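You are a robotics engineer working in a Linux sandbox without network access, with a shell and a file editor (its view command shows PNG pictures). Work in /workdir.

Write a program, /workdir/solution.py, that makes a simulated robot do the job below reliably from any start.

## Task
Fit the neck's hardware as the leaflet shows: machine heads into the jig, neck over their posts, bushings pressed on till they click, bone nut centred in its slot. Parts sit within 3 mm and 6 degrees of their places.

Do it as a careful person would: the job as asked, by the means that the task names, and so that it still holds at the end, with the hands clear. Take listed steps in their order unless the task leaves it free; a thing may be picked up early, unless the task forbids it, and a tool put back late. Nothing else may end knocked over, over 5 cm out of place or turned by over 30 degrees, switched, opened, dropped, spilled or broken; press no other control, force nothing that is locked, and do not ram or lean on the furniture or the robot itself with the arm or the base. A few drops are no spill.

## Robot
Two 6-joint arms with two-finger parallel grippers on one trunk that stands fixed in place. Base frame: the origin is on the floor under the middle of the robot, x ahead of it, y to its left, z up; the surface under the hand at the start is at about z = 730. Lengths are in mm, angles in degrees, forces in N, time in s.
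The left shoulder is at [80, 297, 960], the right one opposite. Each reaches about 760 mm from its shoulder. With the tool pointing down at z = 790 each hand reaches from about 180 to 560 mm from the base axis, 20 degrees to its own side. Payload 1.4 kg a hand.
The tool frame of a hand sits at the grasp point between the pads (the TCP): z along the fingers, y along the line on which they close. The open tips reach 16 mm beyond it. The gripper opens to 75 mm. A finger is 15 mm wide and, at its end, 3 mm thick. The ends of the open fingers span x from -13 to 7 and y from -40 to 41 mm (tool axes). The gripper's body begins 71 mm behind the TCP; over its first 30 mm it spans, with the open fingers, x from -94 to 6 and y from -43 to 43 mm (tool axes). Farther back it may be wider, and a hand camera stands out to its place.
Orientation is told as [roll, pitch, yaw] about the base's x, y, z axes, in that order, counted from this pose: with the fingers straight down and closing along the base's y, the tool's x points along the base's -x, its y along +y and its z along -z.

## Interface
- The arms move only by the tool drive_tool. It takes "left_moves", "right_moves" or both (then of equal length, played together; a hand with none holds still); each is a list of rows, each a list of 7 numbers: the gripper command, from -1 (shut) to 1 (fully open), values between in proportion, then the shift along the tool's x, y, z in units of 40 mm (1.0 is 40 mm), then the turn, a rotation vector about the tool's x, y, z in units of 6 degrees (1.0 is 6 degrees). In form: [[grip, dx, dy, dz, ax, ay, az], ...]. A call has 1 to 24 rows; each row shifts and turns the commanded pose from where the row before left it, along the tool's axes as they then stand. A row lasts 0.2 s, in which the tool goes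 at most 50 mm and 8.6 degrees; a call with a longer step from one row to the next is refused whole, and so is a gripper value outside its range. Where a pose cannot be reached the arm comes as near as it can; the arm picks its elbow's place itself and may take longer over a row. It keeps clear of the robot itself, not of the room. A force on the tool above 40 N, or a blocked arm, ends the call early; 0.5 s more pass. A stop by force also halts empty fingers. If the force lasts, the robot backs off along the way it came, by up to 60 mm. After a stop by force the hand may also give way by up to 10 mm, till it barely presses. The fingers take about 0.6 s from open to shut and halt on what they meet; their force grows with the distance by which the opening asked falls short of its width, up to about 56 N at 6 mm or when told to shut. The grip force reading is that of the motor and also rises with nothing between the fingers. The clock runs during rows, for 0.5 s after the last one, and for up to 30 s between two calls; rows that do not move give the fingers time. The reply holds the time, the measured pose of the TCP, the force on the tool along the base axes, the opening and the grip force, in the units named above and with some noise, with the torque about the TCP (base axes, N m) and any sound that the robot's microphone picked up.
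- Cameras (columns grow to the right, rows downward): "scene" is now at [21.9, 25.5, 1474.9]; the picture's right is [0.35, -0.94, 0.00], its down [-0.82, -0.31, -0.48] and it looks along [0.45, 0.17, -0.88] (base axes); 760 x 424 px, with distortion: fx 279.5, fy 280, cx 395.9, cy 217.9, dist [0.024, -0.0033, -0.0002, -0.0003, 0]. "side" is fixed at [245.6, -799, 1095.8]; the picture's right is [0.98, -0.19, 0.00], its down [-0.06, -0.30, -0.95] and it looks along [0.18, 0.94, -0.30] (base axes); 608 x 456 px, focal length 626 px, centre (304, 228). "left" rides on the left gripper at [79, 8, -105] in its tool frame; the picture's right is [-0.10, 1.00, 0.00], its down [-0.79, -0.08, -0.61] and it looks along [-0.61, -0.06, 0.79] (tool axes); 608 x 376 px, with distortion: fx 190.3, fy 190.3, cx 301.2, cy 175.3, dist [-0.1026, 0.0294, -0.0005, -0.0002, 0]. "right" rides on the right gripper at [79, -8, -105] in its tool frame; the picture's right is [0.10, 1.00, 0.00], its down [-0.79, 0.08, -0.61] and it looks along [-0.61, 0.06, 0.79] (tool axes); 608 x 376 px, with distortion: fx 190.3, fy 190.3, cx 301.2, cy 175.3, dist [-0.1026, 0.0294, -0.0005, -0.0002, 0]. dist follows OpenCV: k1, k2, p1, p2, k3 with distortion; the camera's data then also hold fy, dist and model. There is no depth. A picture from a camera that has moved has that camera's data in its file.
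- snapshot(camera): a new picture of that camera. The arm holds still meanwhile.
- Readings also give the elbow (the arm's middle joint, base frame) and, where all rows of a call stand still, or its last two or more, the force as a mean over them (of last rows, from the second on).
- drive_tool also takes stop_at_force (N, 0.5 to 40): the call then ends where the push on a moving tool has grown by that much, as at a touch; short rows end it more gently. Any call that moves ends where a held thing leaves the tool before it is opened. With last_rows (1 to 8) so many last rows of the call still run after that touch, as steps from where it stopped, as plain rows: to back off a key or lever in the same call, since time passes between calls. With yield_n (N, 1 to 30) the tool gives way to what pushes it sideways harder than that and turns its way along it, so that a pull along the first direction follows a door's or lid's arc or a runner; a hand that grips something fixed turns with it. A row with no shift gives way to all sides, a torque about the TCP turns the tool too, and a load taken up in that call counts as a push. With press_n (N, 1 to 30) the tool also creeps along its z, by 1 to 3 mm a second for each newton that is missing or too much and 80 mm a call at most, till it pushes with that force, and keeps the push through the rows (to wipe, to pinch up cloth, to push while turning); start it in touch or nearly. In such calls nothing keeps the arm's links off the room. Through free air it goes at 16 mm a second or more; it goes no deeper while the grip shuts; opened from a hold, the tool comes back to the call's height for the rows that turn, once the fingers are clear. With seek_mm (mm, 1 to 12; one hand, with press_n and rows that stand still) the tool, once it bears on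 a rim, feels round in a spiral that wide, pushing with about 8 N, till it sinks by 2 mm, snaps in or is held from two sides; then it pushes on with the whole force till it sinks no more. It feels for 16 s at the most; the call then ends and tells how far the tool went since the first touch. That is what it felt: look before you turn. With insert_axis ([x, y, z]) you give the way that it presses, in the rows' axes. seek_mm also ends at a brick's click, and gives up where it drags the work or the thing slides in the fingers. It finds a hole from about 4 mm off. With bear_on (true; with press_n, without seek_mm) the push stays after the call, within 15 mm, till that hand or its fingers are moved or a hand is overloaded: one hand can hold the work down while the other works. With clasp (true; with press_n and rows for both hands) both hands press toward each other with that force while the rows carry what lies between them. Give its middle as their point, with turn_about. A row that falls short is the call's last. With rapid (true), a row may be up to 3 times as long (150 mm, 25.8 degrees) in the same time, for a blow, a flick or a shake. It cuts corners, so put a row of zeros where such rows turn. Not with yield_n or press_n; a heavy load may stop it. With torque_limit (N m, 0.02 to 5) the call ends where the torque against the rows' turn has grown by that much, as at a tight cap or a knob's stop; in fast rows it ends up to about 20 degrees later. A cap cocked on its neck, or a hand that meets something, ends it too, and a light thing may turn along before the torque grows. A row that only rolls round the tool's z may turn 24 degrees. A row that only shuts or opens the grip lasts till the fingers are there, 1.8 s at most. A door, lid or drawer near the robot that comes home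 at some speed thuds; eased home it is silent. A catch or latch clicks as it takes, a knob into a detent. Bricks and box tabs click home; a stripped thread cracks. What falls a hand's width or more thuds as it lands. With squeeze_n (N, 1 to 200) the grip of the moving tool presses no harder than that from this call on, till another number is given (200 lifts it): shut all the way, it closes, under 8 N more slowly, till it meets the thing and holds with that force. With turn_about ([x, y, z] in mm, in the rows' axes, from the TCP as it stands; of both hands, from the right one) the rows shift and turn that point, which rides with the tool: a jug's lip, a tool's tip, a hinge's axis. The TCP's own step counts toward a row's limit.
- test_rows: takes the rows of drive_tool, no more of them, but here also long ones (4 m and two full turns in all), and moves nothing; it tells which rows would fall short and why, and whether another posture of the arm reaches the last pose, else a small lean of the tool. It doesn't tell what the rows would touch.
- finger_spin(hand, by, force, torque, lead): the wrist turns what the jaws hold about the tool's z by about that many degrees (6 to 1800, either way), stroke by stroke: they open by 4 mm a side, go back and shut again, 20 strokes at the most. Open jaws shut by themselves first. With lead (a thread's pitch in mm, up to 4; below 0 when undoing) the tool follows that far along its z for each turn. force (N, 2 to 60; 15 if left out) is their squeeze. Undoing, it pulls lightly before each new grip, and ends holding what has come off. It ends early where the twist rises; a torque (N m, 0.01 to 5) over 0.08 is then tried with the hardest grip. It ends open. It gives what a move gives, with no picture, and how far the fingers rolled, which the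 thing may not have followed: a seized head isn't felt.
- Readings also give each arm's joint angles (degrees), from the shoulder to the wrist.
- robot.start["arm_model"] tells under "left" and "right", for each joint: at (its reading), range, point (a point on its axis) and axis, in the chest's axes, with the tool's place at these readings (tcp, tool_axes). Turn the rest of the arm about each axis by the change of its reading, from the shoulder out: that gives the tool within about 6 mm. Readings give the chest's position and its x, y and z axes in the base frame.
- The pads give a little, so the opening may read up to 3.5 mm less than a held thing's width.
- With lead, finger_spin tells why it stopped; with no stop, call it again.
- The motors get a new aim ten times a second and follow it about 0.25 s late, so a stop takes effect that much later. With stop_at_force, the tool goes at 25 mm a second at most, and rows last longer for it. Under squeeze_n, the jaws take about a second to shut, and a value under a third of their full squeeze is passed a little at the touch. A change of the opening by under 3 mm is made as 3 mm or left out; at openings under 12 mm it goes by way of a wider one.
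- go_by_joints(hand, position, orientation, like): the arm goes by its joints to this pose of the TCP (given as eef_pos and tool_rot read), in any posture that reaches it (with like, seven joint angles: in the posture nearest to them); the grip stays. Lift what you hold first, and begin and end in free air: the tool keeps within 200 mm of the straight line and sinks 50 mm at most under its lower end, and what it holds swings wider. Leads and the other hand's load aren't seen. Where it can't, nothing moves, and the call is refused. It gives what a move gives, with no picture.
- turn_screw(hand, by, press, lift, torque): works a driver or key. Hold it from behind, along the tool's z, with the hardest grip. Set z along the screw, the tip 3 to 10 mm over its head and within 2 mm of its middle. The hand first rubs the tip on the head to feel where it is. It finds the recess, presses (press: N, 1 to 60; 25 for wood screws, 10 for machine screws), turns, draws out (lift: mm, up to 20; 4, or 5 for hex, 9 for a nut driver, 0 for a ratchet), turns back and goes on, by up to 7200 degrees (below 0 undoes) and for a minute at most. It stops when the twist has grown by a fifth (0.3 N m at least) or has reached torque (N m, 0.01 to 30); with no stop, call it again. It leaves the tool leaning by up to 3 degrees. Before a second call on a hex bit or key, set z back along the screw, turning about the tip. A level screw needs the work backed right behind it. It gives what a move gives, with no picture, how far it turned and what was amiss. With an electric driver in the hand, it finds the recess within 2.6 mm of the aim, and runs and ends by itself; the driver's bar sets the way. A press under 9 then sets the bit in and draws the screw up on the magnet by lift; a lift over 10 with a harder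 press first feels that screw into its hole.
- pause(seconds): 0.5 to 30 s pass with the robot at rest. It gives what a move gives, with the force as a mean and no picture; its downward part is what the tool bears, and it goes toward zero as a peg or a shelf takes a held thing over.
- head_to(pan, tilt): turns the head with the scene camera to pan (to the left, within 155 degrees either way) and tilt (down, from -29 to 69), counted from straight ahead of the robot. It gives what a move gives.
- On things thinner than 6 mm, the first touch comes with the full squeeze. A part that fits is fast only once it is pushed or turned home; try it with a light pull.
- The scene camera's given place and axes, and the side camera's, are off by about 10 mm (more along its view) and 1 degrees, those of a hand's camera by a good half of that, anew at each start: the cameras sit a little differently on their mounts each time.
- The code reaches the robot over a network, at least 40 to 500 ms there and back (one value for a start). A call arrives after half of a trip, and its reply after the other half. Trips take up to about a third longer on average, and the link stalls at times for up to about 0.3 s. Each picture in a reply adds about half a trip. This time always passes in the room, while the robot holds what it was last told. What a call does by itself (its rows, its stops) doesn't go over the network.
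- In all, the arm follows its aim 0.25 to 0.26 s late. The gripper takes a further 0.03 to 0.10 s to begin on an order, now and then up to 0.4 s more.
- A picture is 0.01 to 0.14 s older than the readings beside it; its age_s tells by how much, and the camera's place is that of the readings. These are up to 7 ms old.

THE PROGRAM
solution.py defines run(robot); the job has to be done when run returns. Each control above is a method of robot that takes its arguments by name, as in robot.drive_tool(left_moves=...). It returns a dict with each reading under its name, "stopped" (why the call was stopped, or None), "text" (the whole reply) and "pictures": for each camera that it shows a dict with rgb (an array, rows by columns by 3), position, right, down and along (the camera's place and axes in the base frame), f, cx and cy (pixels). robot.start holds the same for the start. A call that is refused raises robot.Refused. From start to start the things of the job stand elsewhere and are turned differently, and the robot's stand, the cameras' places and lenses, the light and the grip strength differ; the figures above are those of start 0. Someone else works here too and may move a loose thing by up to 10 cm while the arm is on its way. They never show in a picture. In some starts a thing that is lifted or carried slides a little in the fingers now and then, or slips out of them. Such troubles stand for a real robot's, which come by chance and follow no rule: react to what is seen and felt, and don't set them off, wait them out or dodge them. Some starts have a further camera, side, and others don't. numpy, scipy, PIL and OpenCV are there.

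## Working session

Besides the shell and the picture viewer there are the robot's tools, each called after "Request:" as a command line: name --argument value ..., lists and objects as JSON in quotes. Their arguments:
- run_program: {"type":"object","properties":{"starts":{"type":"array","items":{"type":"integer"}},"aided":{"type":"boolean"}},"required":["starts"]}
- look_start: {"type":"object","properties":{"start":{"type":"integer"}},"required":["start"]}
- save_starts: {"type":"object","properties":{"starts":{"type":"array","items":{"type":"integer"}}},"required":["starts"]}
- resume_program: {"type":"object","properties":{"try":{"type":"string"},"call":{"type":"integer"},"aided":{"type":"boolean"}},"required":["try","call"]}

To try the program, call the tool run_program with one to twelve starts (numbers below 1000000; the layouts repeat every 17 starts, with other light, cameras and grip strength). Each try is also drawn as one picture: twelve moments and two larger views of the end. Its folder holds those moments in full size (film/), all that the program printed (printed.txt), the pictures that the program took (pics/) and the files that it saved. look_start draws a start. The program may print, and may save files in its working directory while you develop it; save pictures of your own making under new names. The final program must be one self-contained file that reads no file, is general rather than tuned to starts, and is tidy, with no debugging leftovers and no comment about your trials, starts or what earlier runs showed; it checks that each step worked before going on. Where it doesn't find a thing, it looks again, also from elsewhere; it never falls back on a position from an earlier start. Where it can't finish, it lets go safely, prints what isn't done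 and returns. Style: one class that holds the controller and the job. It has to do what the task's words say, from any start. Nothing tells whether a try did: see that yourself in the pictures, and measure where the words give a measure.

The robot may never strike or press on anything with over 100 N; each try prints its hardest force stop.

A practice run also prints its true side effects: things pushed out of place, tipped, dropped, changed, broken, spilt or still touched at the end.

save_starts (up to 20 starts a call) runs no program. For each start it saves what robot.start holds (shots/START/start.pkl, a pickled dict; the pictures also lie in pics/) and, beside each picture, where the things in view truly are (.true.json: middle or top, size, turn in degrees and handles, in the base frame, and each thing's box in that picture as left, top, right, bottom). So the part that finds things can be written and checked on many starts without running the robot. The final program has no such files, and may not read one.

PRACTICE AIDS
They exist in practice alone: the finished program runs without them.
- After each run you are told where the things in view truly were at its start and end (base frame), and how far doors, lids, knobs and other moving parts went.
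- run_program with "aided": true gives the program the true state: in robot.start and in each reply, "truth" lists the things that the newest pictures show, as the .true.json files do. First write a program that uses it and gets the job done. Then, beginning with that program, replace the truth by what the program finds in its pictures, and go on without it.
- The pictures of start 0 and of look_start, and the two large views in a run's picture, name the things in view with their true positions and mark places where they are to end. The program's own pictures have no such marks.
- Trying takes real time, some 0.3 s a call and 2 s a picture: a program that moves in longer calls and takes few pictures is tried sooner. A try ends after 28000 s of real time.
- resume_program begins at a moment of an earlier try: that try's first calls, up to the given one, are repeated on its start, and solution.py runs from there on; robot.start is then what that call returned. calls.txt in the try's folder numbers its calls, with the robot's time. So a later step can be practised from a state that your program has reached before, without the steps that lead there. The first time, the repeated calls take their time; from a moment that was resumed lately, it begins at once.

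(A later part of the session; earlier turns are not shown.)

```bash
cd /workdir && cat src/d_state.py src/c_kinds.py
```

```text
# ------------------------------------------------------------------ the controller and the job

JOINTS = [0, 1, 3, 4, 5, 6]
STIFFNESS = np.array([80, 80, 80, 10, 10, 10]) * 1000.0   # N mm per radian
FRICTION = np.array([0.42, 0.45, 0.9, 0.9, 0.8, 0.75]) * DEG   # by how much each joint trails
FRICTION_BY_REACH = np.array([0, 0.0023, 0, 0, 0, 0]) * DEG
LEAD_GUESS = np.r_[np.zeros(9), 0.9, np.ones(6)]
LEAD_DOUBT = np.r_[np.full(6, 0.12 * DEG), np.ones(3), 0.8, np.full(6, 0.25)]
LEAD_DRIFT = np.r_[np.full(6, 0.05 * DEG), np.ones(3), 0.1, np.full(6, 0.04)]
LOAD = 9   # the place of the load among the unknowns of the lead
KICK_YIELD = 0.4   # the share of a one-row kick beyond its friction that a wrist joint follows
STRAIGHTEST_ELBOW, WORKING_ELBOW = 25 * DEG, 34 * DEG
TRAVEL_HEIGHT = 100.0
EASY_POSTURE = np.array([0, 35, 95, 45, 90, 0]) * DEG
WANDER = spread(1.2, 0.25)   # what the model of an arm's errors leaves unexplained
LYING = spread((1, 1, 0), (0, 0, 1))   # the ways in which a thing slides on a level top


class Job:
    """The robot, what is known of it and of the things, and the steps of the job."""

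    def __init__(self, robot):
        self.robot = robot
        self.reply = robot.start
        self.nodes, self.click_heard = [], False
        self.cover = np.zeros((0, 0))
        self.hands = [self.new_hand(name) for name in ("left", "right")]
        self.head_camera = self.new_node("scene", None, flat(), np.zeros(6))
        self.board = self.new_node("board", None, flat(), np.zeros(6), board_shape())
        self.jig = self.new_node("jig", self.board, flat(), np.zeros(6), jig_shape())
        self.neck, self.nut = self.new_part(NECK), self.new_part(NUT)
        self.heads, self.bushings = ([self.new_part(sort) for _ in range(6)] for sort in (HEAD, BUSHING))
        self.parts = self.heads + [self.neck] + self.bushings + [self.nut]
        self.stands, self.watcher, self.neck_rest, self.jig_rest = [], None, None, None

    # ---- what is known: a tree of frames with a joint covariance

    def new_node(self, name, parent, local, sigma, form=None):
        size = len(self.cover)
        node = SimpleNamespace(name=name, parent=parent, local=local, form=form, errors=None, found=False,
                               slot=slice(size, size + len(sigma)), number=len(self.nodes))
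        self.cover = np.pad(self.cover, (0, len(sigma)))
        self.cover[node.slot, node.slot] = np.diag(sigma ** 2)
        self.nodes.append(node)
        return node

    def new_part(self, sort):
        part = self.new_node(sort.name, self.board, flat(), np.zeros(6), sort.forms[0])
        part.kind, part.seat, part.presses, part.clicked = sort, None, 0, False
        return part

    @property
    def things(self):
        """The things whose places are known."""
        return [node for node in self.nodes if node.found]

    def new_hand(self, name):
        """An arm's unknowns: local error, base error, and each joint's offset, scale and flex."""
        start = self.robot.start
        model, chest = start["arm_model"][name], np.array(start["chest position"])
        sigma = np.r_[WANDER, spread(9, 0.5), np.repeat([2.2, 0.8, 1.0], 6) * DEG]
        hand = self.new_node(name, None, None, sigma)
        hand.errors = np.zeros(len(sigma))
        hand.zero, hand.limits = (np.array(model[key])[JOINTS] * DEG for key in ("at", "range"))
        hand.pivots, hand.axes = np.array(model["point"])[JOINTS] + chest, np.array(model["axis"])[JOINTS]
        hand.axes /= np.linalg.norm(hand.axes, axis=1, keepdims=True)
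        hand.home = pose(model["tcp"] + chest, Rotation.from_matrix(np.array(model["tool_axes"]).T).as_matrix())
        hand.q, hand.aim = self.joints_read(hand), self.pose_read(hand)
        hand.lead, hand.lead_cover = LEAD_GUESS.copy(), np.diag(LEAD_DOUBT ** 2)
        hand.kick, hand.grip = np.full((2, 6), 1.2 * DEG), 1.0
        mount = invert(hand.aim) @ camera_pose(start["pictures"][name])
        hand.eye, hand.camera = mount[:3, 3], self.new_node(name, hand, mount, spread((4, 4, 8), 0.5))
        return hand

    def place(self, node):
        if node is None:
            return np.eye(4)
        if node.errors is not None:
            return self.true_tool(node, node.q)[0]
        return self.place(node.parent) @ node.local

    def slack(self, node):
        """How a frame moves, along its own axes, with each of the unknowns."""
        out = np.zeros((6, len(self.cover)))
        if node is None:
            return out
        if node.errors is not None:
            place, jacobian, terms = self.true_tool(node, node.q)
            world = np.hstack([np.eye(6), adjoint(pose(-place[:3, 3])), *(jacobian * terms[:, None])])
            out[:, node.slot] = np.kron(np.eye(2), place[:3, :3].T) @ world
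            return out
        out[:, node.slot] = np.eye(6)
        return out + adjoint(invert(node.local)) @ self.slack(node.parent)

    def between(self, frame, node):
        """Pose of a node in another's frame, and how it changes with the unknowns."""
        seen = invert(self.place(frame)) @ self.place(node)
        return seen, self.slack(node) - adjoint(invert(seen)) @ self.slack(frame)

    def learn(self, sense, prior, change, weight):
        """Takes in a change that was found, with this weight, in what `sense` makes of the unknowns."""
        link = self.cover @ sense.T
        step = link @ np.linalg.solve(prior, change)
        self.cover -= link @ np.linalg.solve(np.eye(len(prior)) + weight @ prior, weight) @ link.T
        self.cover = (self.cover + self.cover.T) / 2
        for node in self.nodes:
            if node.errors is not None:
                node.errors = node.errors + step[node.slot]
            else:
                node.local = node.local @ twist(step[node.slot])

    def attach(self, node, parent):
        """From now on a thing moves with another."""
        node.local, sense = self.between(parent, node)
        node.parent = parent
        change = np.eye(len(self.cover))
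        change[node.slot] = sense
        self.cover = change @ self.cover @ change.T

    def doubt(self, node, sigma, frame=np.eye(4)):
        """Allows that a thing has moved by about this much, told in a frame on it."""
        self.cover[node.slot, node.slot] += adjoint(frame) * sigma ** 2 @ adjoint(frame).T

    @staticmethod
    def pinch(part):
        """The frame on a held part that lies between the pads, with y along the line on which they close."""
        tool = invert(part.local)
        return flat(*carry(tool, part.kind.pad), np.arctan2(-tool[0, 1], tool[1, 1]) / DEG)

    def square_up(self, part):
        """The closing pads bring a light part into the middle between them and in line with them."""
        frame = flat(*part.kind.hold, yaw_of(self.pinch(part)))
        if part is self.nut:
            frame = flat(*part.kind.hold)
        seen = part.local @ frame
        across = ALONG * np.sign(seen[1, 1])
        part.local = pose(seen[:3, 3] * [1, 0, 1], turn(np.cross(seen[:3, 1], across)) @ seen[:3, :3]) @ invert(frame)
        change = np.eye(len(self.cover))
        change[part.slot, part.slot] = adjoint(frame) * (part.kind.give > 0.2) @ adjoint(invert(frame))
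        self.cover = change @ self.cover @ change.T

    def loosen(self, thing, shift):
        """Allows that a thing has moved by about this many mm, in the ways that are open to it."""
        size = np.ptp(thing.form.points, axis=0).max()
        angle = shift * min(2.5, 160 / size)
        if thing.parent.errors is not None:
            self.doubt(thing, spread(shift, angle) * thing.kind.give, self.pinch(thing))
            if thing is self.neck:
                self.doubt(thing, spread(0, (0, 2 * shift, 0)), flat(z=13))
        else:
            lying = thing.parent is self.board and lean_of(thing.local) < 1
            self.doubt(thing, spread(shift, angle) * (LYING > 0 if lying else 1), pose(thing.form.points.mean(0)))

    def suppose(self, node, parent, local, sigma):
        """Forgets where a thing was, and takes it to be about here."""
        node.parent, node.local = parent, local
        self.cover[node.slot] = self.cover[:, node.slot] = 0
        self.doubt(node, sigma)

    # ---- seeing

    def view(self, camera, lens=None):
        """A picture, good for as long as the camera stays where it is."""
        lens = lens or self.robot.snapshot(camera=camera.name)["pictures"][camera.name]
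        hand = camera.parent
        if hand is not None:
            if np.linalg.norm(carry(self.pose_read(hand), hand.eye) - lens["position"]) > 0.55:
                self.take(self.robot.pause(seconds=0.5))   # the arm has crept on since it was read
            hand.eye = carry(invert(self.pose_read(hand)), lens["position"])
        image = cv2.GaussianBlur(lens["rgb"].astype("f4"), (0, 0), 0.6)
        return SimpleNamespace(camera=camera, lens=lens, image=image)

    def scene(self, camera):
        solid = [(thing.form, thing) for thing in self.things]
        solid += [(gripper_shape(self.opening(hand), 1.0), hand) for hand in self.hands]
        back = invert(self.place(camera))
        return [(form, back @ self.place(node)) for form, node in solid]

    def match(self, view, nodes, edges=None):
        """Lays the edges of some things on a picture. Tells for each the share of edges found."""
        start, senses = zip(*(self.between(view.camera, node) for node in nodes))
        sense, count = np.vstack(senses), 6 * len(nodes)
        sizes = [min(np.abs(node.form.corners).max(), 300) if node.form else 40 for node in nodes]
        floor = np.concatenate([spread(0.1, 0.1 / size / DEG) for size in sizes])
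        prior = sense @ self.cover @ sense.T + np.diag(floor ** 2)
        # Each thing has one more unknown: how far its bright faces bleed into dark ones.
        stiff = np.eye(count + len(nodes)) / 0.2 ** 2
        stiff[:count, :count] = np.linalg.inv(prior)
        found = np.zeros(len(stiff))
        others = [] if edges else [item for item, thing in zip(self.scene(view.camera), self.things + self.hands)
                                   if all(thing is not node for node in nodes)]

        def gather(shown=None):
            places = [place @ twist(found[6 * i:6 * i + 6]) for i, place in enumerate(start)]
            if shown is None:
                scene = others + [(node.form, place) for node, place in zip(nodes, places)]
                shown = [edges(place) if edges else showing_edges(view.lens, node.form, place, scene)
                         for node, place in zip(nodes, places)]
            parts = [edge_motion(view.lens, place, *part[:2]) for place, part in zip(places, shown)]
            owner = np.repeat(np.arange(len(nodes)), [len(part[0]) for part in parts])
            pixels, normals, lengths, own = (np.concatenate(column) for column in zip(*parts))
            motion = (own[:, :, None] * np.eye(len(nodes))[owner][:, None, :, None]).reshape(len(own), 2, count)
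            return shown, owner, pixels, normals, lengths, motion, np.vstack([part[2] for part in shown])

        shown, owner, pixels, normals, lengths, motion, steps = gather()
        result = SimpleNamespace(share=np.zeros(len(nodes)), length=np.zeros(len(nodes)), lesson=None)
        if len(owner) < 8:
            return result
        values, vectors = np.linalg.eigh(prior)
        root = vectors * np.sqrt(np.maximum(values, 0))
        if np.percentile(np.linalg.norm(motion @ root, axis=(1, 2)), 80) > 2.0:
            found[:count] = root @ best_shift(view.image, pixels, normals, steps, motion @ root)
            shown = None
        for reach, afresh in ((4, False), (3, False), (2.5, True), (2, False), (2, False)):
            shown, owner, pixels, normals, lengths, motion, steps = gather(None if afresh else shown)
            if len(owner) < 8:
                return result
            offsets, clear = edge_offsets(view.image, pixels, normals, steps, reach)
            bleed = -np.clip(steps.mean(1) / 120, -1, 1)[:, None] * np.eye(len(nodes))[owner]
            rows = np.c_[np.einsum("ni,nik->nk", normals, motion), bleed]
            offsets += rows[:, :count] @ found[:count]
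            pixels_per_mm = np.sqrt((motion[:, :, 0::6] ** 2 + motion[:, :, 1::6] ** 2).sum((1, 2)))
            trust = np.minimum(lengths, 5) / 5 / (0.5 ** 2 + (0.3 * pixels_per_mm) ** 2)
            for _ in range(3):
                weights = trust * clear / (1 + ((offsets - rows @ found) / (0.28 * reach)) ** 2)
                weight = rows.T @ (rows * weights[:, None])
                found = np.linalg.solve(stiff + weight, rows.T @ (weights * offsets))
        hits = clear * (np.abs(offsets - rows @ found) < 1.0)
        lengths = lengths * np.minimum(np.linalg.norm(steps, axis=1) / 150, 1)
        result.length = np.bincount(owner, lengths, len(nodes))
        result.share = np.bincount(owner, hits * lengths, len(nodes)) / (result.length + 1e-6)
        weight = weight[:count, :count] - weight[:count, count:] @ np.linalg.solve(
            (weight + stiff)[count:, count:], weight[count:, :count])
        result.lesson = sense, prior, found[:count], weight
        return result

    def track(self, view, *things, play=4.0):
        """Finds things where they are expected, else within some play. Tells whether they are there or hidden."""
        result = self.match(view, things)
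        weak = [thing for thing, share, length in zip(things, result.share, result.length)
                if share < 0.6 and length > 20 and thing is not self.board]
        if weak:
            cover = self.cover.copy()
            for thing in weak:
                self.loosen(thing, play)
            second = self.match(view, things)
            gain = second.share * second.length / np.maximum(second.length, result.length + 1e-6) - result.share
            if gain.sum() > 0.25:
                result = second
            else:
                self.cover = cover
        view.missed = [thing for thing, share, length in zip(things, result.share, result.length)
                       if share < 0.25 and length > 250]
        shown = result.share @ result.length > max(0.4 * result.length.sum(), 12)
        if shown:
            self.learn(*result.lesson)
        return shown or result.length.sum() < 20

    def look(self, hand):
        """Takes a picture with a hand's camera, and finds the big things in it."""
        view = self.view(hand.camera)
        self.track(view, *[thing for thing in (self.board, self.jig, self.neck) if thing.found])
        for thing in view.missed:
            if thing is not self.board and self.neck.seat is None:
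                thing.found = False
                raise RuntimeError("the %s is not where it was" % thing.name)
        return view

    def calibrate_camera(self, hand, view):
        """Finds how a camera sits on its hand from the outline of the fingers."""
        opening = self.opening(hand)
        result = self.match(view, [hand], lambda place: finger_edges(view.lens, place, opening))
        if result.share[0] > 0.5:
            self.learn(*result.lesson)


# ------------------------------------------------------------------ how each kind of part is handled

YAWS, TILTS = np.arange(24) * 15.0, np.arange(-10, 41, 5.0)
LEVEL_GRIPS = attitude(YAWS[:, None], TILTS)
FINGER_CORNER = np.array([FINGER_FRONT, 0, FINGER_TIP])


def kind(name, forms, hold, pad, axes=LEVEL_GRIPS, awkward=((TILTS - 12) / 14) ** 2, yaws=YAWS,
         turns=(0,), weight=0.0, recheck=1.5, overrun=4.0, **more):
    """hold, pad: the points of the part and of the tool that meet in a grip. axes, awkward: the grips'
    attitudes by yaw and tilt, and their cost. yaws: of grips that hold. turns: that change nothing.
    opening, width: of the fingers before and in a grip. give: how it can shift and turn between them.
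    entry: the height over its seat at which it must be in line to within `aim`; home: the height under
    which it is in; overrun: how far beyond its seat it is sent. level: of its showing top.
    likeness, share: how well its colours and edges must match."""
    return SimpleNamespace(name=name, forms=forms, hold=np.array(hold, float), pad=np.array(pad, float),
                           grips=holding(np.array(hold, float), pad, axes), turns=np.isin(YAWS, turns),
                           awkward=np.where(np.isin(YAWS, yaws)[:, None], awkward, np.inf),
                           weight=weight, recheck=recheck, overrun=overrun, **more)


TREBLE, BASS = head_shape(5.0), head_shape(-5.0)
HEAD = kind("machine head", [TREBLE, BASS], (0, 0, 28), (0, 0, 8), recheck=4.0, opening=32, width=(3, 8),
            give=np.array([0.6, 0.1, 1, 0.1, 1, 0.7]), entry=6.0, aim=0.5, home=1.5, depth=2.5,
            tint=PALE, likeness=0.5, share=0.8, level=10.0, yaw_range=360)
BUSHING = kind("bushing", [bushing_shape()], (0, 0, 8.3), (1.5, 0, 11.5), turns=YAWS, opening=28, width=(11.5, 15),
               give=np.array([0.4, 0.2, 1, 0.5, 1, 0.7]), entry=18.0, aim=0.4, home=9.0, depth=2.0,
               tint=YELLOW, likeness=0.65, share=0.6, level=10.0, yaw_range=1)
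NUT = kind("nut", [nut_shape("mirror", "top")], (0, 0, 6), FINGER_CORNER, yaws=(0, 180), opening=22, width=(2.5, 6),
           give=np.array([1, 0.1, 1, 0.1, 1, 0.1]), entry=5.0, aim=0.35, home=3.8, overrun=0.5, depth=1.3,
           tint=PALE, likeness=0.6, share=0.8, level=NUT_HEIGHT, yaw_range=180)
NUT_IN_SLOT, NUT_PLAY = nut_shape("bone side", "top bottom upright"), 1.5
NECK_LEANS, NECK_TILTS = (grid.ravel() for grid in np.meshgrid(np.arange(0, 26, 5.0), (0, 8, 16)))
NECK = kind("neck", [neck_shape()], (0, 246, 16), (0, 0, 2), yaws=(270,), weight=5.0, opening=75,
            axes=about(-ALONG, NECK_LEANS) @ attitude(YAWS[:, None], NECK_TILTS),
            awkward=(NECK_LEANS / 14) ** 2 + (NECK_TILTS / 20) ** 2,
            width=(40, 52), give=np.array([1, 0.3, 1, 0.5, 1, 0.7]), entry=26.0, aim=0.6, home=4.0, depth=3.0)

HEAD_SEATS = [(form, flat(side * POST_ROW, y, POCKET_FLOOR, 90 - 90 * side))
              for form, side in ((TREBLE, -1), (BASS, 1)) for y in (POST_PITCH, 0, -POST_PITCH)]
NECK_SEAT = flat(z=POCKET_FLOOR + HOUSING_HEIGHT)
BUSHING_SEAT = flat(z=HOUSING_HEIGHT + STOCK_THICKNESS - SHANK_LENGTH)
NUT_SEAT = flat(*NUT_SLOT)
SEATED = {HEAD.name: spread((0.7, 0.7, 0.15), (0.3, 0.3, 2)), NECK.name: spread((0.8, 0.8, 0.3), (0.05, 0.3, 0.2)),
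          BUSHING.name: spread((0.2, 0.2, 2), (1, 1, 0)), NUT.name: spread((1, 0.2, 0.1), (0.5, 0.2, 0.5))}
ASIDES = np.array([(0, 0), (-1, 0), (-4, 0), (3, 0), (0, 3), (0, -3), (-7, 0), (6, 0)])   # along, across the pads
JIG_GRIPS = holding(np.array([-25, POST_PITCH, POCKET_FLOOR + 1]), FINGER_CORNER, attitude(0, np.arange(20, 41, 5.0)))
EASY_REACH, MOST_PULL = 575.0, 41.0
RELAY_COST, TRIES = 2.0, 12
PRESS_OPENING, FIRST_PRESS, HARDEST_PRESS = 9.0, 25.0, 34.0


def cheapest(costs, count=60):
    """Indices of the lowest finite costs, in order."""
    order = np.argsort(costs, axis=None)[:count]
    return zip(*np.unravel_index(order[np.isfinite(costs.ravel()[order])], costs.shape))
```

```bash
cd /workdir && cat src/b_shapes.py && cat src/g_plan.py
```

```text
# ------------------------------------------------------------------ shapes of the things

COLOURS = {
    "unknown": (np.nan,) * 3, "table": (225, 190, 140), "felt": (75, 125, 95),
    "ply": (230, 190, 125), "ply side": (105, 80, 45), "steel": (180, 185, 190),
    "black": (50, 50, 55), "cork": (215, 155, 95), "cork side": (125, 85, 50),
    "maple": (230, 190, 105), "maple side": (125, 95, 40), "rosewood": (110, 80, 68),
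    "rosewood side": (55, 35, 22), "hole": (55, 40, 22), "bone": (235, 235, 228),
    "bone side": (150, 155, 140), "ivory": (240, 235, 205), "chrome": (225, 225, 220), "mirror": (105, 125, 100),
    "brass": (170, 135, 50), "brass top": (170, 135, 50)}
MATERIALS = list(COLOURS)
PALETTE = np.array(list(COLOURS.values()), float)
GLEAM = np.zeros((len(MATERIALS), 2, 3))   # two ways in which a shiny material's colour varies
GLEAM[-2:] = [(2.55, 2.0, 0.75), (0, 0, 0)], [(1.0, 0.8, 0.3), (0.6, 0.8, 1.0)]

BOARD_HALF = (165.0, 370.0)
TABLE_HEIGHT, BOARD_THICKNESS, STAND_HEIGHT, NECK_BLOCKS = 730.0, 9.0, 8.0, 14.0
POST_ROW, POST_PITCH, POST_HEIGHT = 21.0, 37.0, 37.0
POCKET_FLOOR, POCKET_RIM = 15.0, 21.0
HOUSING_HEIGHT = 11.0
STOCK_THICKNESS, SHANK_LENGTH = 14.0, 6.0
NUT_SLOT, NUT_HEIGHT = (0.0, 91.7, 19.0), 9.5

# The outline of a finger: tool z, outer y, back edge x, inner y (y counted from the pad).
FINGER = np.array([
    (15, 2.79, -7.2, 0.20), (12, 3.46, -9.9, 0.19), (8, 4.23, -13.5, 0.20), (3, 5.13, -18.0, 0.20),
    (-3, 6.14, -23.0, 0.48), (-10, 7.41, -28.8, 0.81), (-18, 10.36, -35.1, 1.43),
    (-27, 14.23, -42.0, 2.04), (-36, 17.97, -48.8, 2.59), (-44, 21.32, -54.8, 3.07)])
FINGER_FRONT, FINGER_TIP = 5.85, 16.0


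def box(x0, x1, y0, y1, corner=0.0):
    (x0, x1), (y0, y1), c = sorted((x0, x1)), sorted((y0, y1)), corner
    if not c:
        return [(x0, y0), (x1, y0), (x1, y1), (x0, y1)]
    return [(x0 + c, y0), (x1 - c, y0), (x1, y0 + c), (x1, y1 - c),
            (x1 - c, y1), (x0 + c, y1), (x0, y1 - c), (x0, y0 + c)]


def disc(x, y, radius, sides=14):
    angle = np.arange(sides) * 2 * np.pi / sides
    radius *= 2 / (1 + np.cos(np.pi / sides))
    return np.c_[x + radius * np.cos(angle), y + radius * np.sin(angle)]


def prism(outline, low, high, top, side=None, edges="top bottom upright", step=3.0):
    """A convex solid over an anticlockwise outline, with points along the named edges."""
    outline = np.array(outline, float)
    count = len(outline)
    lower, upper = (np.c_[outline, np.full(count, z)] for z in (low, high))
    sides = np.cross(np.roll(lower, -1, 0) - lower, UP)
    normals = np.vstack([UP, -UP, sides / np.linalg.norm(sides, axis=1, keepdims=True)])
    ends = {"top": (upper, np.roll(upper, -1, 0)), "bottom": (lower, np.roll(lower, -1, 0)),
            "upright": (lower, upper)}
    samples = []
    for name in edges.split():
        for a, b in zip(*ends[name]):
            length = np.linalg.norm(b - a)
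            n = max(1, round(length / step))
            samples += [np.r_[a + (b - a) * (i + 0.5) / n, (b - a) / n] for i in range(n)]
    return (np.c_[normals, (normals * np.vstack([upper[0], lower[0], lower])).sum(1)],
            [top] + [side or top] * (count + 1), samples, np.vstack([lower, upper]))


def hull(points, material):
    planes = np.unique(ConvexHull(points).equations.round(5), axis=0) * [1, 1, 1, -1]
    return planes, [material] * len(planes), [], np.array(points, float)


def shape(solids):
    """Joins solids: their planes, the planes' materials, edge points and edge pieces."""
    samples = np.array([s for solid in solids for s in solid[2]]).reshape(-1, 6)
    return SimpleNamespace(
        planes=np.vstack([solid[0] for solid in solids]),
        materials=np.array([MATERIALS.index(m) for solid in solids for m in solid[1]]),
        first=np.cumsum([0] + [len(solid[0]) for solid in solids[:-1]]),
        corners=np.vstack([solid[3] for solid in solids]),
        skin=np.vstack([(solid[3] + np.roll(solid[3], k, 0)) / 2 for solid in solids for k in (0, 1)]),
        points=samples[:, :3], pieces=samples[:, 3:])


def board_shape():
    x, y = BOARD_HALF
    return shape([prism(box(-x - 20, 3000, -3000, 3000), -30, -BOARD_THICKNESS, "table", edges=""),
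                  prism(box(-x, x, -y, y), -BOARD_THICKNESS, 0, "felt", "ply side", "top", 8)])


def jig_shape():
    """Origin under the middle of the pockets, y toward the heel."""
    solids = [prism(box(-48, 48, -75, 75, 3), 0, 12, "ply", "ply side", "top bottom", 5),
              prism(box(-36, 36, 70, 572), 0, 12, "ply", "ply side", "top bottom", 8),
              prism(box(-39, 39, -56, 56), 12, POCKET_FLOOR, "steel", edges="top", step=4),
              prism(box(-29, 29, 493.5, 553.5), 12, 26, "cork", "cork side", step=4)]
    near, far, half, wall = 11.55, 34.35, 10.4, 3.7
    walls = [(near - wall, near, -half, half), (near - wall, far + wall, -half - wall, -half),
             (near - wall, far + wall, half, half + wall), (far, far + wall, -1, half),
             (far, far + wall, -half, -9)]
    for side in (-1, 1):
        solids.append(prism(box(side * 29.5, side * 35.5, 507, 546), 12, 37.5, "black", step=4))
        solids += [prism(box(side * x0, side * x1, y + y0, y + y1), POCKET_FLOOR, POCKET_RIM, "black",
                         step=4) for y in (-POST_PITCH, 0, POST_PITCH) for x0, x1, y0, y1 in walls]
    return shape(solids)


def neck_shape():
    """Origin under the middle of the holes, y toward the heel."""
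    stock = [(4, -78), (35, -62), (37, 58), (24, 72), (-24, 72), (-37, 58), (-35, -52), (-30, -68.5)]
    rims = "top bottom"
    solids = [
        prism(stock, 0, STOCK_THICKNESS, "maple", "maple side", rims, 4),
        prism([(-24, 72), (24, 72), (21.5, 86), (-21.5, 86)], 0, STOCK_THICKNESS, "maple",
              "maple side", rims, 4),
        prism([(-21.5, 85.3), (21.5, 85.3), (28, 558.4), (-28, 558.4)], 8, 19, "maple side", edges=""),
        prism([(-21.55, 94.55), (21.55, 94.55), (28.05, 558.4), (-28.05, 558.4)], 19, 25, "rosewood",
              "rosewood side", "top", 8),
        prism(box(-21.6, 21.6, 85.2, 88.7), 19, 24.7, "rosewood", "rosewood side", rims, 4)]
    solids += [prism(disc(x, y, 5.0), STOCK_THICKNESS - 1, STOCK_THICKNESS + 0.02, "hole", edges="top")
               for x in (-POST_ROW, POST_ROW) for y in (-POST_PITCH, 0, POST_PITCH)]
    frets = 94.7 + 648.5 * (1 - 2 ** (-np.arange(23) / 12))
    solids += [prism(disc(0, frets[n - 1:n + 1].mean(), 3.2, 8), 24, 25.03, "bone", edges="top")
               for n in (3, 5, 7, 9, 15, 17, 19, 21)]
    return shape(solids)


def head_shape(shaft):
    """Origin under the post, x toward the key, whose shaft runs at y = shaft."""
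    return shape([
        prism(box(-8.2, 12.1, -9.2, 9.2), 0, 9.8, "chrome", "mirror", "top", 2.5),
        prism(disc(0, 0, 4.5, 8), 9.8, 15, "unknown", edges=""),
        prism(disc(0, 0, 2.85, 10), 15, POST_HEIGHT - 3, "mirror", edges="upright"),
        prism(disc(0, 0, 2.15, 8), POST_HEIGHT - 1.6, POST_HEIGHT - 0.1, "chrome", edges="top", step=2),
        prism(box(13, 27.5, shaft - 1.45, shaft + 1.45), 7.3, 8.3, "chrome", edges="top", step=2.5),
        prism(box(27.2, 40.8, shaft - 9.35, shaft + 9.35, 1.9), 7.4, 8.1, "ivory", edges="top bottom", step=2.5)])


def bushing_shape():
    """Origin in the middle of the shank's end."""
    return shape([prism(disc(0, 0, 4.7), 0, SHANK_LENGTH, "brass", edges="bottom upright", step=2),
                  prism(disc(0, 0, 7.03, 18), SHANK_LENGTH, 9.65, "brass top", "brass", "top bottom"),
                  prism(disc(0, 0, 2.82, 12), 9, 9.67, "hole", edges="top")])


def nut_shape(side, edges):
    """Origin in the middle of the underside, x along its length."""
    return shape([prism(box(-21.5, 21.5, -2.5, 2.5), 0, NUT_HEIGHT, "chrome", side, edges, 2.5)])


def stand_shape(name):
    """What a part is laid out on, in that part's frame."""
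    outlines = {"bushing": [disc(0, 0, 4.5)], "nut": [box(-13, 13, -8, 8)],
                "neck": [box(-30, 30, -30, 30), box(-30, 30, 495, 555)]}[name]
    return shape([prism(outline, -NECK_BLOCKS, 0, "cork") for outline in outlines])


def gripper_shape(opening, grow=0.0, with_camera=False):
    """Fingers and body in the tool frame, the fingers grown by a margin."""
    outline = np.vstack([(FINGER_TIP, 2.6, -6.5, 0.2), FINGER, (-58, 28, -100, 3)])
    solids = [prism(box(-100, 8, -48, 48), -100, -58, "unknown", edges="")]
    if with_camera:
        solids.append(prism(box(8, 106, -24, 24), -150, -102, "unknown", edges=""))
    for side in (-1, 1):
        for part in (outline[[0, 4, 6]], outline[[6, 10]], outline[10:]):
            points = [(x, side * (opening / 2 + y), z + grow) for z, outer, back, inner in part
                      for x in (FINGER_FRONT + grow, back - grow) for y in (inner - grow, outer + grow)]
            solids.append(hull(points, "unknown"))
    return shape(solids)


def cast(scene, origin, rays):
    """How far along each ray the (shape, pose) pairs are first hit, and on which material."""
    depth, material = np.full(len(rays), np.inf), np.zeros(len(rays), int)
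    for form, place in scene:
        start, way = carry(invert(place), origin), rays @ place[:3, :3]
        way[np.abs(way) < 1e-9] = 1e-9
        ends = (np.array([form.corners.min(0), form.corners.max(0)])[:, None] - start) / way
        near = np.flatnonzero(ends.min(0).max(1) < np.minimum(ends.max(0).min(1), depth))
        if not len(near):
            continue
        slope = (way[near] @ form.planes[:, :3].T).astype("f4")
        slope[np.abs(slope) < 1e-7] = 1e-7
        reach = (form.planes[:, 3] - form.planes[:, :3] @ start).astype("f4") / slope
        inward = np.where(slope < 0, reach, -np.inf)
        enter = np.maximum.reduceat(inward, form.first, 1)
        leave = np.minimum.reduceat(np.where(slope > 0, reach, np.inf), form.first, 1)
        first = np.where((enter < leave) & (enter > 0), enter, np.inf).min(1)
        hit = first < depth[near]
        depth[near[hit]] = first[hit]
        material[near[hit]] = form.materials[np.abs(inward[hit] - first[hit, None]).argmin(1)]
    return depth, material


def distance(form, points):
    """Lower bound of each point's distance from a shape; below zero inside."""
    outside = points.astype("f4") @ form.planes[:, :3].T.astype("f4") - form.planes[:, 3].astype("f4")
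    return np.maximum.reduceat(outside, form.first, -1).min(-1)


def grid_of(x, y):
    return np.stack(np.broadcast_arrays(x, y[:, None], 0.0), -1)


def heights(scene, points):
    """Height and material of a scene's top, over or under each point."""
    eye = UP * 20000
    depth, material = cast(scene, eye, (points.reshape(-1, 3) * [1, 1, 0] - eye) / eye[2])
    return (eye[2] - depth).reshape(points.shape[:-1]), material.reshape(points.shape[:-1])


    # ---- planning

    def effort(self, hand, poses):
        """How hard each pose is for an arm; infinite out of its reach."""
        cost = np.full(poses.shape[:-2], np.inf)
        near = np.linalg.norm((poses[..., :3, 3] - hand.pivots[0])[..., :2], axis=-1) < 680
        if near.any():
            q, miss = self.solve(hand, poses[near])
            q = q / DEG
            cost[near] = np.where(miss < 0.5, (np.maximum(65 - q[:, 2], 0) / 13) ** 2 + ((q[:, 4] - 90) / 40) ** 2
                                  + (q[:, 5] / 75) ** 2 + ((q[:, 1] - 30) / 50) ** 2, np.inf)
        return cost

    def in_reach(self, hand, *goals):
        """Asks the robot whether a hand can go to these poses, each of them from above."""
        aim, rows = hand.aim, []
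        for stop in (flat(z=height) @ goal for goal in goals for height in (60, 0, 60)):
            stop = self.nominal_tool(hand, self.solve(hand, stop)[0])[0]
            rows.append([hand.grip] + (untwist(invert(aim) @ stop) / spread(40, 6)).tolist())
            aim = stop
        try:
            return "robot's body" not in self.robot.test_rows(**{hand.name + "_moves": rows})["text"]
        except self.robot.Refused:
            return True

    def easiest(self, hands, poses, awkward):
        """The hand and the one of these poses that go best together, or twice None."""
        for index in cheapest(np.array([self.effort(hand, poses) for hand in hands]) + awkward):
            if self.in_reach(hands[index[0]], poses[index[1:]]):
                return hands[index[0]], poses[index[1:]]
        return None, None

    def clashes(self, part, poses):
        """For each tool pose at a part, whether the open hand would meet another thing."""
        gripper, hit = gripper_shape(part.kind.opening, with_camera=True), np.zeros(len(poses), bool)
        for thing in self.things:
            seen = invert(poses) @ self.place(thing)
            if thing is part or thing is part.parent is self.neck or not len(poses):
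                continue
            points = thing.form.points[np.linalg.norm(carry(seen[0], thing.form.points), axis=1) < 170]
            if len(points) and thing is not self.board:
                hit |= (distance(gripper, carry(seen, points[::1 + len(points) // 250])) < 2.5).any(-1)
            if len(points) or thing is self.board:
                hit |= (distance(thing.form, carry(invert(seen), gripper.corners)) < 0.5).any(-1)
        return hit

    def free_spots(self, part, keep_clear):
        """Places on the felt to put a part down at, each with the yaws at which it fits there."""
        cell, half = 3.0, np.array(BOARD_HALF) + 45
        x, y = (np.arange(-size, size, cell) for size in half)
        bare = np.abs(heights(self.obstacles(part) + keep_clear, grid_of(x, y))[0]) < 1
        room = cv2.distanceTransform(bare.astype("u1"), cv2.DIST_L2, 5) * cell
        footprints = carry(flat(yaw=YAWS), part.form.corners)[..., :2]
        for row in np.arange(-330, 331, 45.0):
            spots = grid_of(np.arange(-150, 151, 10.0), np.array([row]))[0]
            cells = ((spots[:, None, None, :2] + footprints + half) / cell + 0.5).astype(int)
            fits = room[cells[..., 1], cells[..., 0]].min(-1) > 14
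            best = np.argmax(fits.sum(1) - np.abs(carry(self.place(self.board), spots)[:, 0] - 380) / 15)
            if fits[best].any():
                yield flat(*spots[best]), fits[best]

    def plan(self, part, base, seat, keep_clear=None):
        """The next carry of a part on its way to a seat on a base: hand, grip, and base and pose to end at.

        With shapes to keep clear, or if it does not stand level, it goes to a free place on the felt."""
        sort, hands = part.kind, self.hands[:1] if part is self.neck else self.hands

        def efforts(frame):
            """By the part's turn at this pose, hand, grip's yaw and grip's tilt."""
            plain = np.array([self.effort(hand, frame @ sort.grips) for hand in hands])
            return np.array([np.roll(plain, -k, 1) for k in range(len(YAWS))])

        start = efforts(self.place(part))[0] / 2 + sort.awkward / 3
        able = np.isfinite(start).any(0)
        able[able] = ~self.clashes(part, self.place(part) @ sort.grips[able])
        start[:, ~able] = np.inf
        final = efforts(self.place(base) @ seat) + sort.awkward
        final[~sort.turns] = np.inf
        aside = keep_clear or part is not self.neck and lean_of(self.between(self.board, part)[0]) > 4
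        targets, costs = [(base, seat)], [start + final + (np.inf if aside else 0)]
        if costs[0].min() > RELAY_COST + 1 and part is not self.neck:
            for spot, fits in self.free_spots(part, keep_clear or []):
                there = efforts(self.place(self.board) @ spot) / 2 + sort.awkward / 3
                onward = np.where(fits, np.minimum((there + final.min(0)).min((1, 2, 3)), 50), np.inf)
                targets.append((self.board, spot))
                costs.append(start + there + onward[:, None, None, None] + RELAY_COST)
        for target, k, h, *g in cheapest(np.array(costs)):
            frame, local = targets[target][0], targets[target][1] @ flat(yaw=YAWS[k])
            grip = sort.grips[tuple(g)]
            begin, end = self.place(part) @ grip, self.place(frame) @ local @ grip
            if not (target and self.clashes(part, end[None])[0]) and self.in_reach(hands[h], begin, end):
                return hands[h], grip, frame, local
        raise RuntimeError("no way to carry a %s" % part.name)
```

```bash
cd /workdir && cat dev/off.py dev/leans.py dev/y2.py dev/sum.sh rep.py crop.py; cat src/a_geom.py src/c_image.py
```

```text
import sys,pickle,json,glob,os
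os.makedirs('/tmp/off',exist_ok=True)
sys.path.insert(0,'/workdir');import mk;src=mk.source(True)
os.chdir('/tmp/off');exec(src)
class Fake:
    class Refused(Exception): pass
    def __init__(s,start): s.start=start
def from_start(k):
    st=pickle.load(open(f'/workdir/shots/{k}/start.pkl','rb'));j=Dev(Fake(st));j.truth=json.load(open(f'/workdir/shots/{k}/pics/000_scene.true.json'))['things'];return j
def from_view(f):
    d=load('/workdir/runs/'+f);j=Dev.__new__(Dev);vars(j).update(d['state']);j.setup(Fake({}))
    if 'lens' not in d: return j,None
    v=j.view(j.nodes[d['cam']],d['lens']);return j,v
import re,sys
for f in sys.argv[1:]:
    L=open(f).read()
    for part in L.split('\nPLAN ')[1:]:
        if part[:4] not in('treb','bass'): continue
        n=part.split()[0];pre=part.split('in hand')[0]
        m=re.findall(r'VIEW (\d+)|match %s \[(\S+)\].*\n +%s True \[.*l(\S+)\] err (\[.*?\]) true.* l(\d+)'%(n,n),pre)
        views=[x[0] for x in m if x[0]];m=[x[1:] for x in m if x[1]]
        if m and int(m[-1][3])>3:
            found=re.search(r'FOUND %s \[.*l(\S+)\]'%n,L)
            w=re.search(r'fingers 0 -> (\S+)',part)
            print(f[5:16],n,views,'found',found[1],'looks',[(x[0],x[1]) for x in m],'true',m[-1][3],m[-1][2],'w',w and w[1],re.search(r'from \[\S+ \S+ \S+ (.*?)\]',part)[1])
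MAXSEARCH=6
MAXTROUBLE=6
def script(j):
    j.work();j.finish();P('FINISHED')
for d in "$@"; do echo "== $(basename $d): $(grep -cE '^PLAN' $d/log.txt) carries, $(grep -c '^   push' $d/log.txt) pushes; $(grep GAUGE $d/log.txt | sed -E 's/GAUGE (True|False) \[[^]]*\] \[ *([-0-9.]+).*true/\1 \2 true/' | tr '\n' ';')"; grep -E "^TROUBLE|GAVE UP|CRASH|left the tool|passed its limit" $d/log.txt | cut -c1-110; grep -q FINISHED $d/log.txt || echo NOT FINISHED; done
def rep(f,*pairs):
    f=f if '/' in f else 'src/'+f
    s=open('/workdir/'+f).read()
    for a,b in pairs:
        assert a in s,(f,a)
        s=s.replace(a,b)
    open('/workdir/'+f,'w').write(s)
def cut(f,a,b,new):
    f=f if '/' in f else 'src/'+f
    s=open('/workdir/'+f).read();i=s.index(a);k=s.index(b,i) if b else len(s)
    open('/workdir/'+f,'w').write(s[:i]+new+s[k:])
import sys,pickle,cv2,numpy as np
# crop.py out cols scale x0,y0,x1,y1 pkl...
class U(pickle.Unpickler):
    def persistent_load(s,k): return k
a=sys.argv;x0,y0,x1,y1=map(int,a[4].split(','));k=float(a[3]);cols=int(a[2]);ims=[]
for f in a[5:]:
    im=U(open(f,'rb')).load()['lens']['rgb'][y0:y1,x0:x1,::-1]
    im=cv2.resize(im,None,fx=k,fy=k,interpolation=cv2.INTER_CUBIC);cv2.putText(im,f.split('/')[1][:12]+' '+f[-7:-4],(3,12),0,.45,(0,0,255));ims.append(im)
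while len(ims)%cols: ims.append(ims[0]*0)
cv2.imwrite(a[1],np.vstack([np.hstack(ims[i:i+cols]) for i in range(0,len(ims),cols)]))
"""Fits the hardware of a guitar neck: machine heads, neck, bushings and nut.

Every thing is a set of convex solids whose edges are matched to the pictures. One Kalman filter
holds the places of all things together with the errors of the arms and cameras. The arms are
commanded joint by joint, with their friction and softness allowed for.
Lengths are in mm and forces in N; poses are 4 x 4 matrices, or arrays of them.
"""
from types import SimpleNamespace

import cv2
import numpy as np
from scipy.spatial import ConvexHull
from scipy.spatial.transform import Rotation

DEG = np.pi / 180
ALONG, UP = np.eye(3)[1:]
SKEW = np.cross(np.eye(3)[:, None], np.eye(3)).transpose(0, 2, 1)


# ------------------------------------------------------------------ rigid motions

def turn(vector):
    """Rotation matrix of a rotation vector."""
    angle = np.linalg.norm(vector, axis=-1)[..., None, None] + 1e-12
    k = np.einsum("...i,ijk->...jk", vector, SKEW) / angle
    return np.eye(3) + np.sin(angle) * k + (1 - np.cos(angle)) * k @ k


def about(axis, degrees):
    return turn(np.multiply.outer(np.multiply(degrees, DEG), axis))


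def pose(at=(0, 0, 0), axes=np.eye(3)):
    out = np.zeros(np.broadcast_shapes(np.shape(at)[:-1], axes.shape[:-2]) + (4, 4))
    out[..., :3, :3], out[..., :3, 3], out[..., 3, 3] = axes, at, 1
    return out


def flat(x=0.0, y=0.0, z=0.0, yaw=0.0):
    """An upright pose; yaw in degrees."""
    return pose((x, y, z), about(UP, yaw))


def invert(t):
    return np.linalg.inv(t)


def carry(t, points):
    shift = t[..., :3, 3] if np.ndim(points) == 1 else t[..., None, :3, 3]
    return np.asarray(points, float) @ t[..., :3, :3].swapaxes(-1, -2) + shift


def twist(six):
    """Pose of a shift followed by a rotation vector."""
    return pose(six[..., :3], turn(six[..., 3:]))


def untwist(t):
    vector = Rotation.from_matrix(t[..., :3, :3].reshape(-1, 3, 3)).as_rotvec()
    return np.concatenate([t[..., :3, 3], vector.reshape(t.shape[:-2] + (3,))], -1)


def gap(goal, now):
    """Shift and rotation vector from one pose to another, along their common parent's axes."""
    return untwist(pose(goal[..., :3, 3] - now[..., :3, 3],
                        goal[..., :3, :3] @ now[..., :3, :3].swapaxes(-1, -2)))


def adjoint(t):
    """Turns a small twist of a frame into the same motion told in the frame's parent."""
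    out = np.kron(np.eye(2), t[:3, :3])
    out[:3, 3:] = np.tensordot(t[:3, 3], SKEW, 1) @ t[:3, :3]
    return out


def yaw_of(t):
    return np.arctan2(t[..., 1, 0], t[..., 0, 0]) / DEG


def lean_of(t):
    return np.arccos(np.clip(t[..., 2, 2], -1, 1)) / DEG


def wrap(degrees):
    return (degrees + 180) % 360 - 180


def spread(shift, angle):
    """Six standard deviations from mm and degrees, each one number or three."""
    return np.r_[np.ones(3) * shift, np.ones(3) * angle * DEG]


def attitude(yaw, tilt):
    """Tool axes with a level closing line: fingers tilted away from the camera, then turned."""
    return about(UP, yaw) @ about(-ALONG, tilt) @ np.diag([-1.0, 1.0, -1.0])


def holding(point, pad, axes):
    """Tool poses with these axes that bring the point `pad` of the tool to a point."""
    return pose(point - axes @ pad, axes)


# ------------------------------------------------------------------ pictures

GREEN, RED, PALE, YELLOW = np.array([(-1, 1.5, -0.5), (1, -0.3, 0), (0, 0, 1), (1, 0, -1)], "f4")


def project(lens, points):
    """Pixels of points given in the camera's frame."""
    x, y = (points[..., i] / np.maximum(points[..., 2], 1e-3) for i in (0, 1))
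    k1, k2, p1, p2, k3 = lens.get("dist", np.zeros(5))
    r = np.minimum(x * x + y * y, 12)
    bend = 1 + r * (k1 + r * (k2 + r * k3))
    u = x * bend + 2 * p1 * x * y + p2 * (r + 2 * x * x)
    v = y * bend + p1 * (r + 2 * y * y) + 2 * p2 * x * y
    return np.stack([lens["f"] * u + lens["cx"], lens.get("fy", lens["f"]) * v + lens["cy"]], -1)


def in_picture(lens, points, margin=3):
    pixels = project(lens, points)
    size = np.array(lens["rgb"].shape[1::-1])
    return ((points[..., 2] > 15) & (np.hypot(points[..., 0], points[..., 1]) < 2.2 * points[..., 2])
            & (pixels > margin).all(-1) & (pixels < size - 1 - margin).all(-1))


def camera_pose(lens):
    axes = np.array([lens["right"], lens["down"], lens["along"]], float).T
    return pose(lens["position"], Rotation.from_matrix(axes).as_matrix())


def showing_edges(lens, form, place, scene):
    """The edge points of a shape that show in a picture, and the step in colour across each.

    The shape's place and those in the scene are given in the camera's frame."""
    points = carry(place, form.points)
    across = np.cross(points, form.pieces @ place[:3, :3].T)[:, :2]
    size = np.linalg.norm(across, axis=1)
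    facing = size > 0.2 * np.linalg.norm(points, axis=1) * np.linalg.norm(form.pieces, axis=1)
    i = np.flatnonzero(in_picture(lens, points) & facing)
    rays = points[i] / points[i, 2:]
    pixel = np.c_[across[i] / size[i, None], np.zeros(len(i))] / lens["f"]
    depth, material = cast(scene, np.zeros(3), np.vstack([rays + pixel * k for k in (1.2, -1.2, 0.15, -0.15)]))
    material = material.reshape(4, -1)
    colour = PALETTE[material]
    wide, close = np.nan_to_num(colour[0] - colour[1]), np.nan_to_num(colour[2] - colour[3])
    strength = np.linalg.norm(close, axis=1)
    good = ((depth.reshape(4, -1)[2:].min(0) > points[i, 2] * 0.996 - 0.4) & (strength > 35)
            & (np.linalg.norm(close - wide, axis=1) < 0.5 * strength)
            & ((material != MATERIALS.index("mirror")).all(0) | (material == MATERIALS.index("chrome")).any(0)))
    gleam, wide = GLEAM[material[:2, good]], wide[good]
    steady = np.linalg.solve(np.eye(3) + np.einsum("snki,snkj->nij", gleam, gleam), wide[..., None])[..., 0]
    steady *= ((steady * wide).sum(1) / ((steady ** 2).sum(1) + 1e-9))[:, None]
    return form.points[i[good]], form.pieces[i[good]], steady


def finger_edges(lens, place, opening):
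    """Like showing_edges, for the outline of the two fingers."""
    z = np.linspace(14.5, -43, 48)
    outer, back, inner = (np.interp(-z, -FINGER[:, 0], FINGER[:, i]) for i in (1, 2, 3))
    front = np.full(len(z), FINGER_FRONT)
    points, pieces = [], []
    for side in (-1, 1):
        curves = [np.c_[x, side * (opening / 2 + y), z]
                  for x, y in ((front, outer), (back, inner), (front, inner))]
        out, rear, fore = (project(lens, carry(place, curve)) for curve in curves)
        shown = [z < np.inf] + [(side * (a[:, 0] - np.interp(a[:, 1], b[:, 1], b[:, 0])) < -0.3)
                                & (a[:, 1] < out[-1, 1] - 8) for a, b in ((rear, fore), (fore, rear))]
        for curve, keep, way in zip(curves, shown, (side, -side, -side)):
            points.append(curve[keep])
            pieces.append(np.gradient(curve, axis=0)[keep] * way)
    points = np.vstack(points)
    return points, np.vstack(pieces), np.tile([-90.0, -110.0, -90.0], (len(points), 1))


def edge_motion(lens, place, points, pieces):
    """Pixels of edge points, their normals, lengths, and how they move with a twist of the shape."""
    seen = carry(place, points)
    pixels = project(lens, seen)
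    slope = np.stack([project(lens, seen + axis * 0.02) - pixels for axis in place[:3, :3].T], 2) / 0.02
    along = np.einsum("nij,nj->ni", slope, pieces)
    length = np.linalg.norm(along, axis=1) + 1e-9
    normals = np.c_[-along[:, 1], along[:, 0]] / length[:, None]
    return pixels, normals, length, np.concatenate([slope, np.cross(points[:, None], slope)], 2)


def edge_offsets(image, pixels, normals, steps, reach):
    """How far along its normal each expected colour step is found, and how clearly (0 to 1)."""
    offsets = np.arange(-reach - 1, reach + 1.01, 0.5)
    line = pixels[:, None] + normals[:, None] * offsets[None, :, None]
    sideways = normals[:, None, ::-1] * [1, -1]
    colours = sum(cv2.remap(image, (line + sideways * k).astype("f4"), None, cv2.INTER_LINEAR,
                            borderMode=cv2.BORDER_REPLICATE) for k in (-0.8, 0, 0.8)) / 3
    level = np.einsum("nkc,nc->nk", colours, steps / (steps ** 2).sum(1, keepdims=True))
    rise = (level[:, 4:] - level[:, :-4] + level[:, 3:-1] - level[:, 1:-3]) / 2
    offsets, before, here, after = offsets[3:-3], rise[:, :-2], rise[:, 1:-1], rise[:, 2:]
    peaks = np.where((here >= before) & (here > after), here, 0)
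    best = (np.arange(len(pixels)),
            (np.minimum(peaks, 0.6) * np.exp(-0.5 * (offsets / reach) ** 2)).argmax(1))
    a, b, c = before[best], here[best], after[best]
    fine = 0.25 * np.clip((a - c) / np.minimum(a - 2 * b + c, -1e-6), -1, 1)
    return offsets[best[1]] + fine, np.clip((peaks[best] - 0.07) / 0.18, 0, 1)


def best_shift(image, pixels, normals, steps, motion):
    """Searches normally distributed unknowns for the values that lay edge points on their edges.

    motion tells how each point moves in the picture for one standard deviation of each unknown."""
    random = np.random.RandomState(0)
    keep = random.permutation(len(pixels))[:220]
    pixels, motion = pixels[keep], motion[keep]
    wanted = (normals[:, :, None] * (steps / (steps ** 2).sum(1, keepdims=True))[:, None])[keep]
    wanted = wanted.reshape(-1, 6).astype("f4")
    mean, cover = np.zeros(motion.shape[2]), np.eye(motion.shape[2]) * 1.7
    for _ in range(12):
        scatter = np.sqrt(np.einsum("nik,kl,nil->", motion, cover, motion) / len(keep))
        blur = np.clip(scatter / 4, 0.8, 3.5)
        soft = cv2.GaussianBlur(image, (0, 0), blur)
        slopes = np.concatenate([cv2.Sobel(soft, -1, *way, ksize=1) for way in ((1, 0), (0, 1))], 2)
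        slopes[[0, -1]] = slopes[:, [0, -1]] = 0
        tries = random.multivariate_normal(mean, cover, 1500)
        u, v = (np.clip(pixels[:, i] + tries @ motion[:, i].T + 0.5, 0, image.shape[1 - i] - 1).astype(int)
                for i in (0, 1))
        rise = np.einsum("snk,nk->sn", slopes[v, u], wanted) * np.hypot(blur, 1) * 1.25
        score = np.clip(rise, -0.1, 0.5).mean(1) - 0.002 * (tries ** 2).sum(1)
        best = tries[np.argsort(-score)[:80]]
        mean, cover = best.mean(0), np.cov(best.T) * 1.2
        if scatter < 1.2:
            break
    return mean


def stamp(form, rest, cell, margin):
    """A shape in a resting pose as seen from above on the felt, and the place of that picture's corner."""
    corners = np.clip(carry(rest, form.corners), *np.percentile(carry(rest, form.points), [0, 100], axis=0))
    x, y = (np.arange(corners[:, i].min() - margin, corners[:, i].max() + margin, cell / 2) for i in (0, 1))
    colours = PALETTE[heights([(form, rest)], grid_of(x, y))[1]]
    colours = np.where(np.isnan(colours), COLOURS["felt"], colours).astype("f4")
    return cv2.GaussianBlur(colours, (0, 0), 1.5)[::2, ::2], (x[0], y[0])


def top_view(lens, image, frame, half, cell):
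    """A picture laid out on the plane z = 0 of a frame that is given in the camera's frame."""
    x, y = (np.arange(-size, size, cell) for size in half)
    points = carry(frame, grid_of(x, y))
    top = cv2.remap(image.astype("f4"), project(lens, points).astype("f4"), None, cv2.INTER_LINEAR)
    top[~in_picture(lens, points)] = np.median(image[::8, ::8])
    return top


def felt_in(view, frame):
    """The pose of the board's green top in the plane z = 0 of a frame, or None."""
    cell, half = 5.0, np.array([700, 900])
    green = top_view(view.lens, view.image @ GREEN, frame, half, cell)
    mask = cv2.medianBlur((green > max(12, 0.5 * np.percentile(green, 99))).astype("u1"), 3)
    mask = cv2.morphologyEx(mask, cv2.MORPH_CLOSE, np.ones((23, 23)))
    for outline in cv2.findContours(mask, cv2.RETR_EXTERNAL, cv2.CHAIN_APPROX_SIMPLE)[0]:
        middle, size, angle = cv2.minAreaRect(outline)
        if np.abs(np.sort(size) * cell / 2 - BOARD_HALF).max() < 25:
            angle += 90 * (size[0] > size[1])
            return flat(*(np.array(middle) * cell - half), yaw=(angle + 90) % 180 - 90)
    return None


def sightings(view, frame, half, cell, yaws, tint, stamps):
    """Where stamps match the top view of a picture, compared in one tint: (score, stamp, pose), best first."""
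    image, found = view.image @ tint, []
    for yaw in yaws:
        top = top_view(view.lens, image, frame @ flat(yaw=yaw), half, cell)
        for number, (colours, corner) in enumerate(stamps):
            template = (colours @ tint).astype("f4")
            contrast = cv2.matchTemplate(top, template, cv2.TM_CCOEFF) / template.var() / template.size
            score = cv2.matchTemplate(top, template, cv2.TM_CCOEFF_NORMED) * np.clip(contrast / 0.4, 0, 1)
            for peak in np.argwhere((score > 0.35) & (score == cv2.dilate(score, np.ones((9, 9))))):
                place = flat(yaw=yaw) @ flat(*(peak[::-1] * cell - half - corner))
                found.append((score[tuple(peak)], number, place))
    return sorted(found, key=lambda item: -item[0])
```

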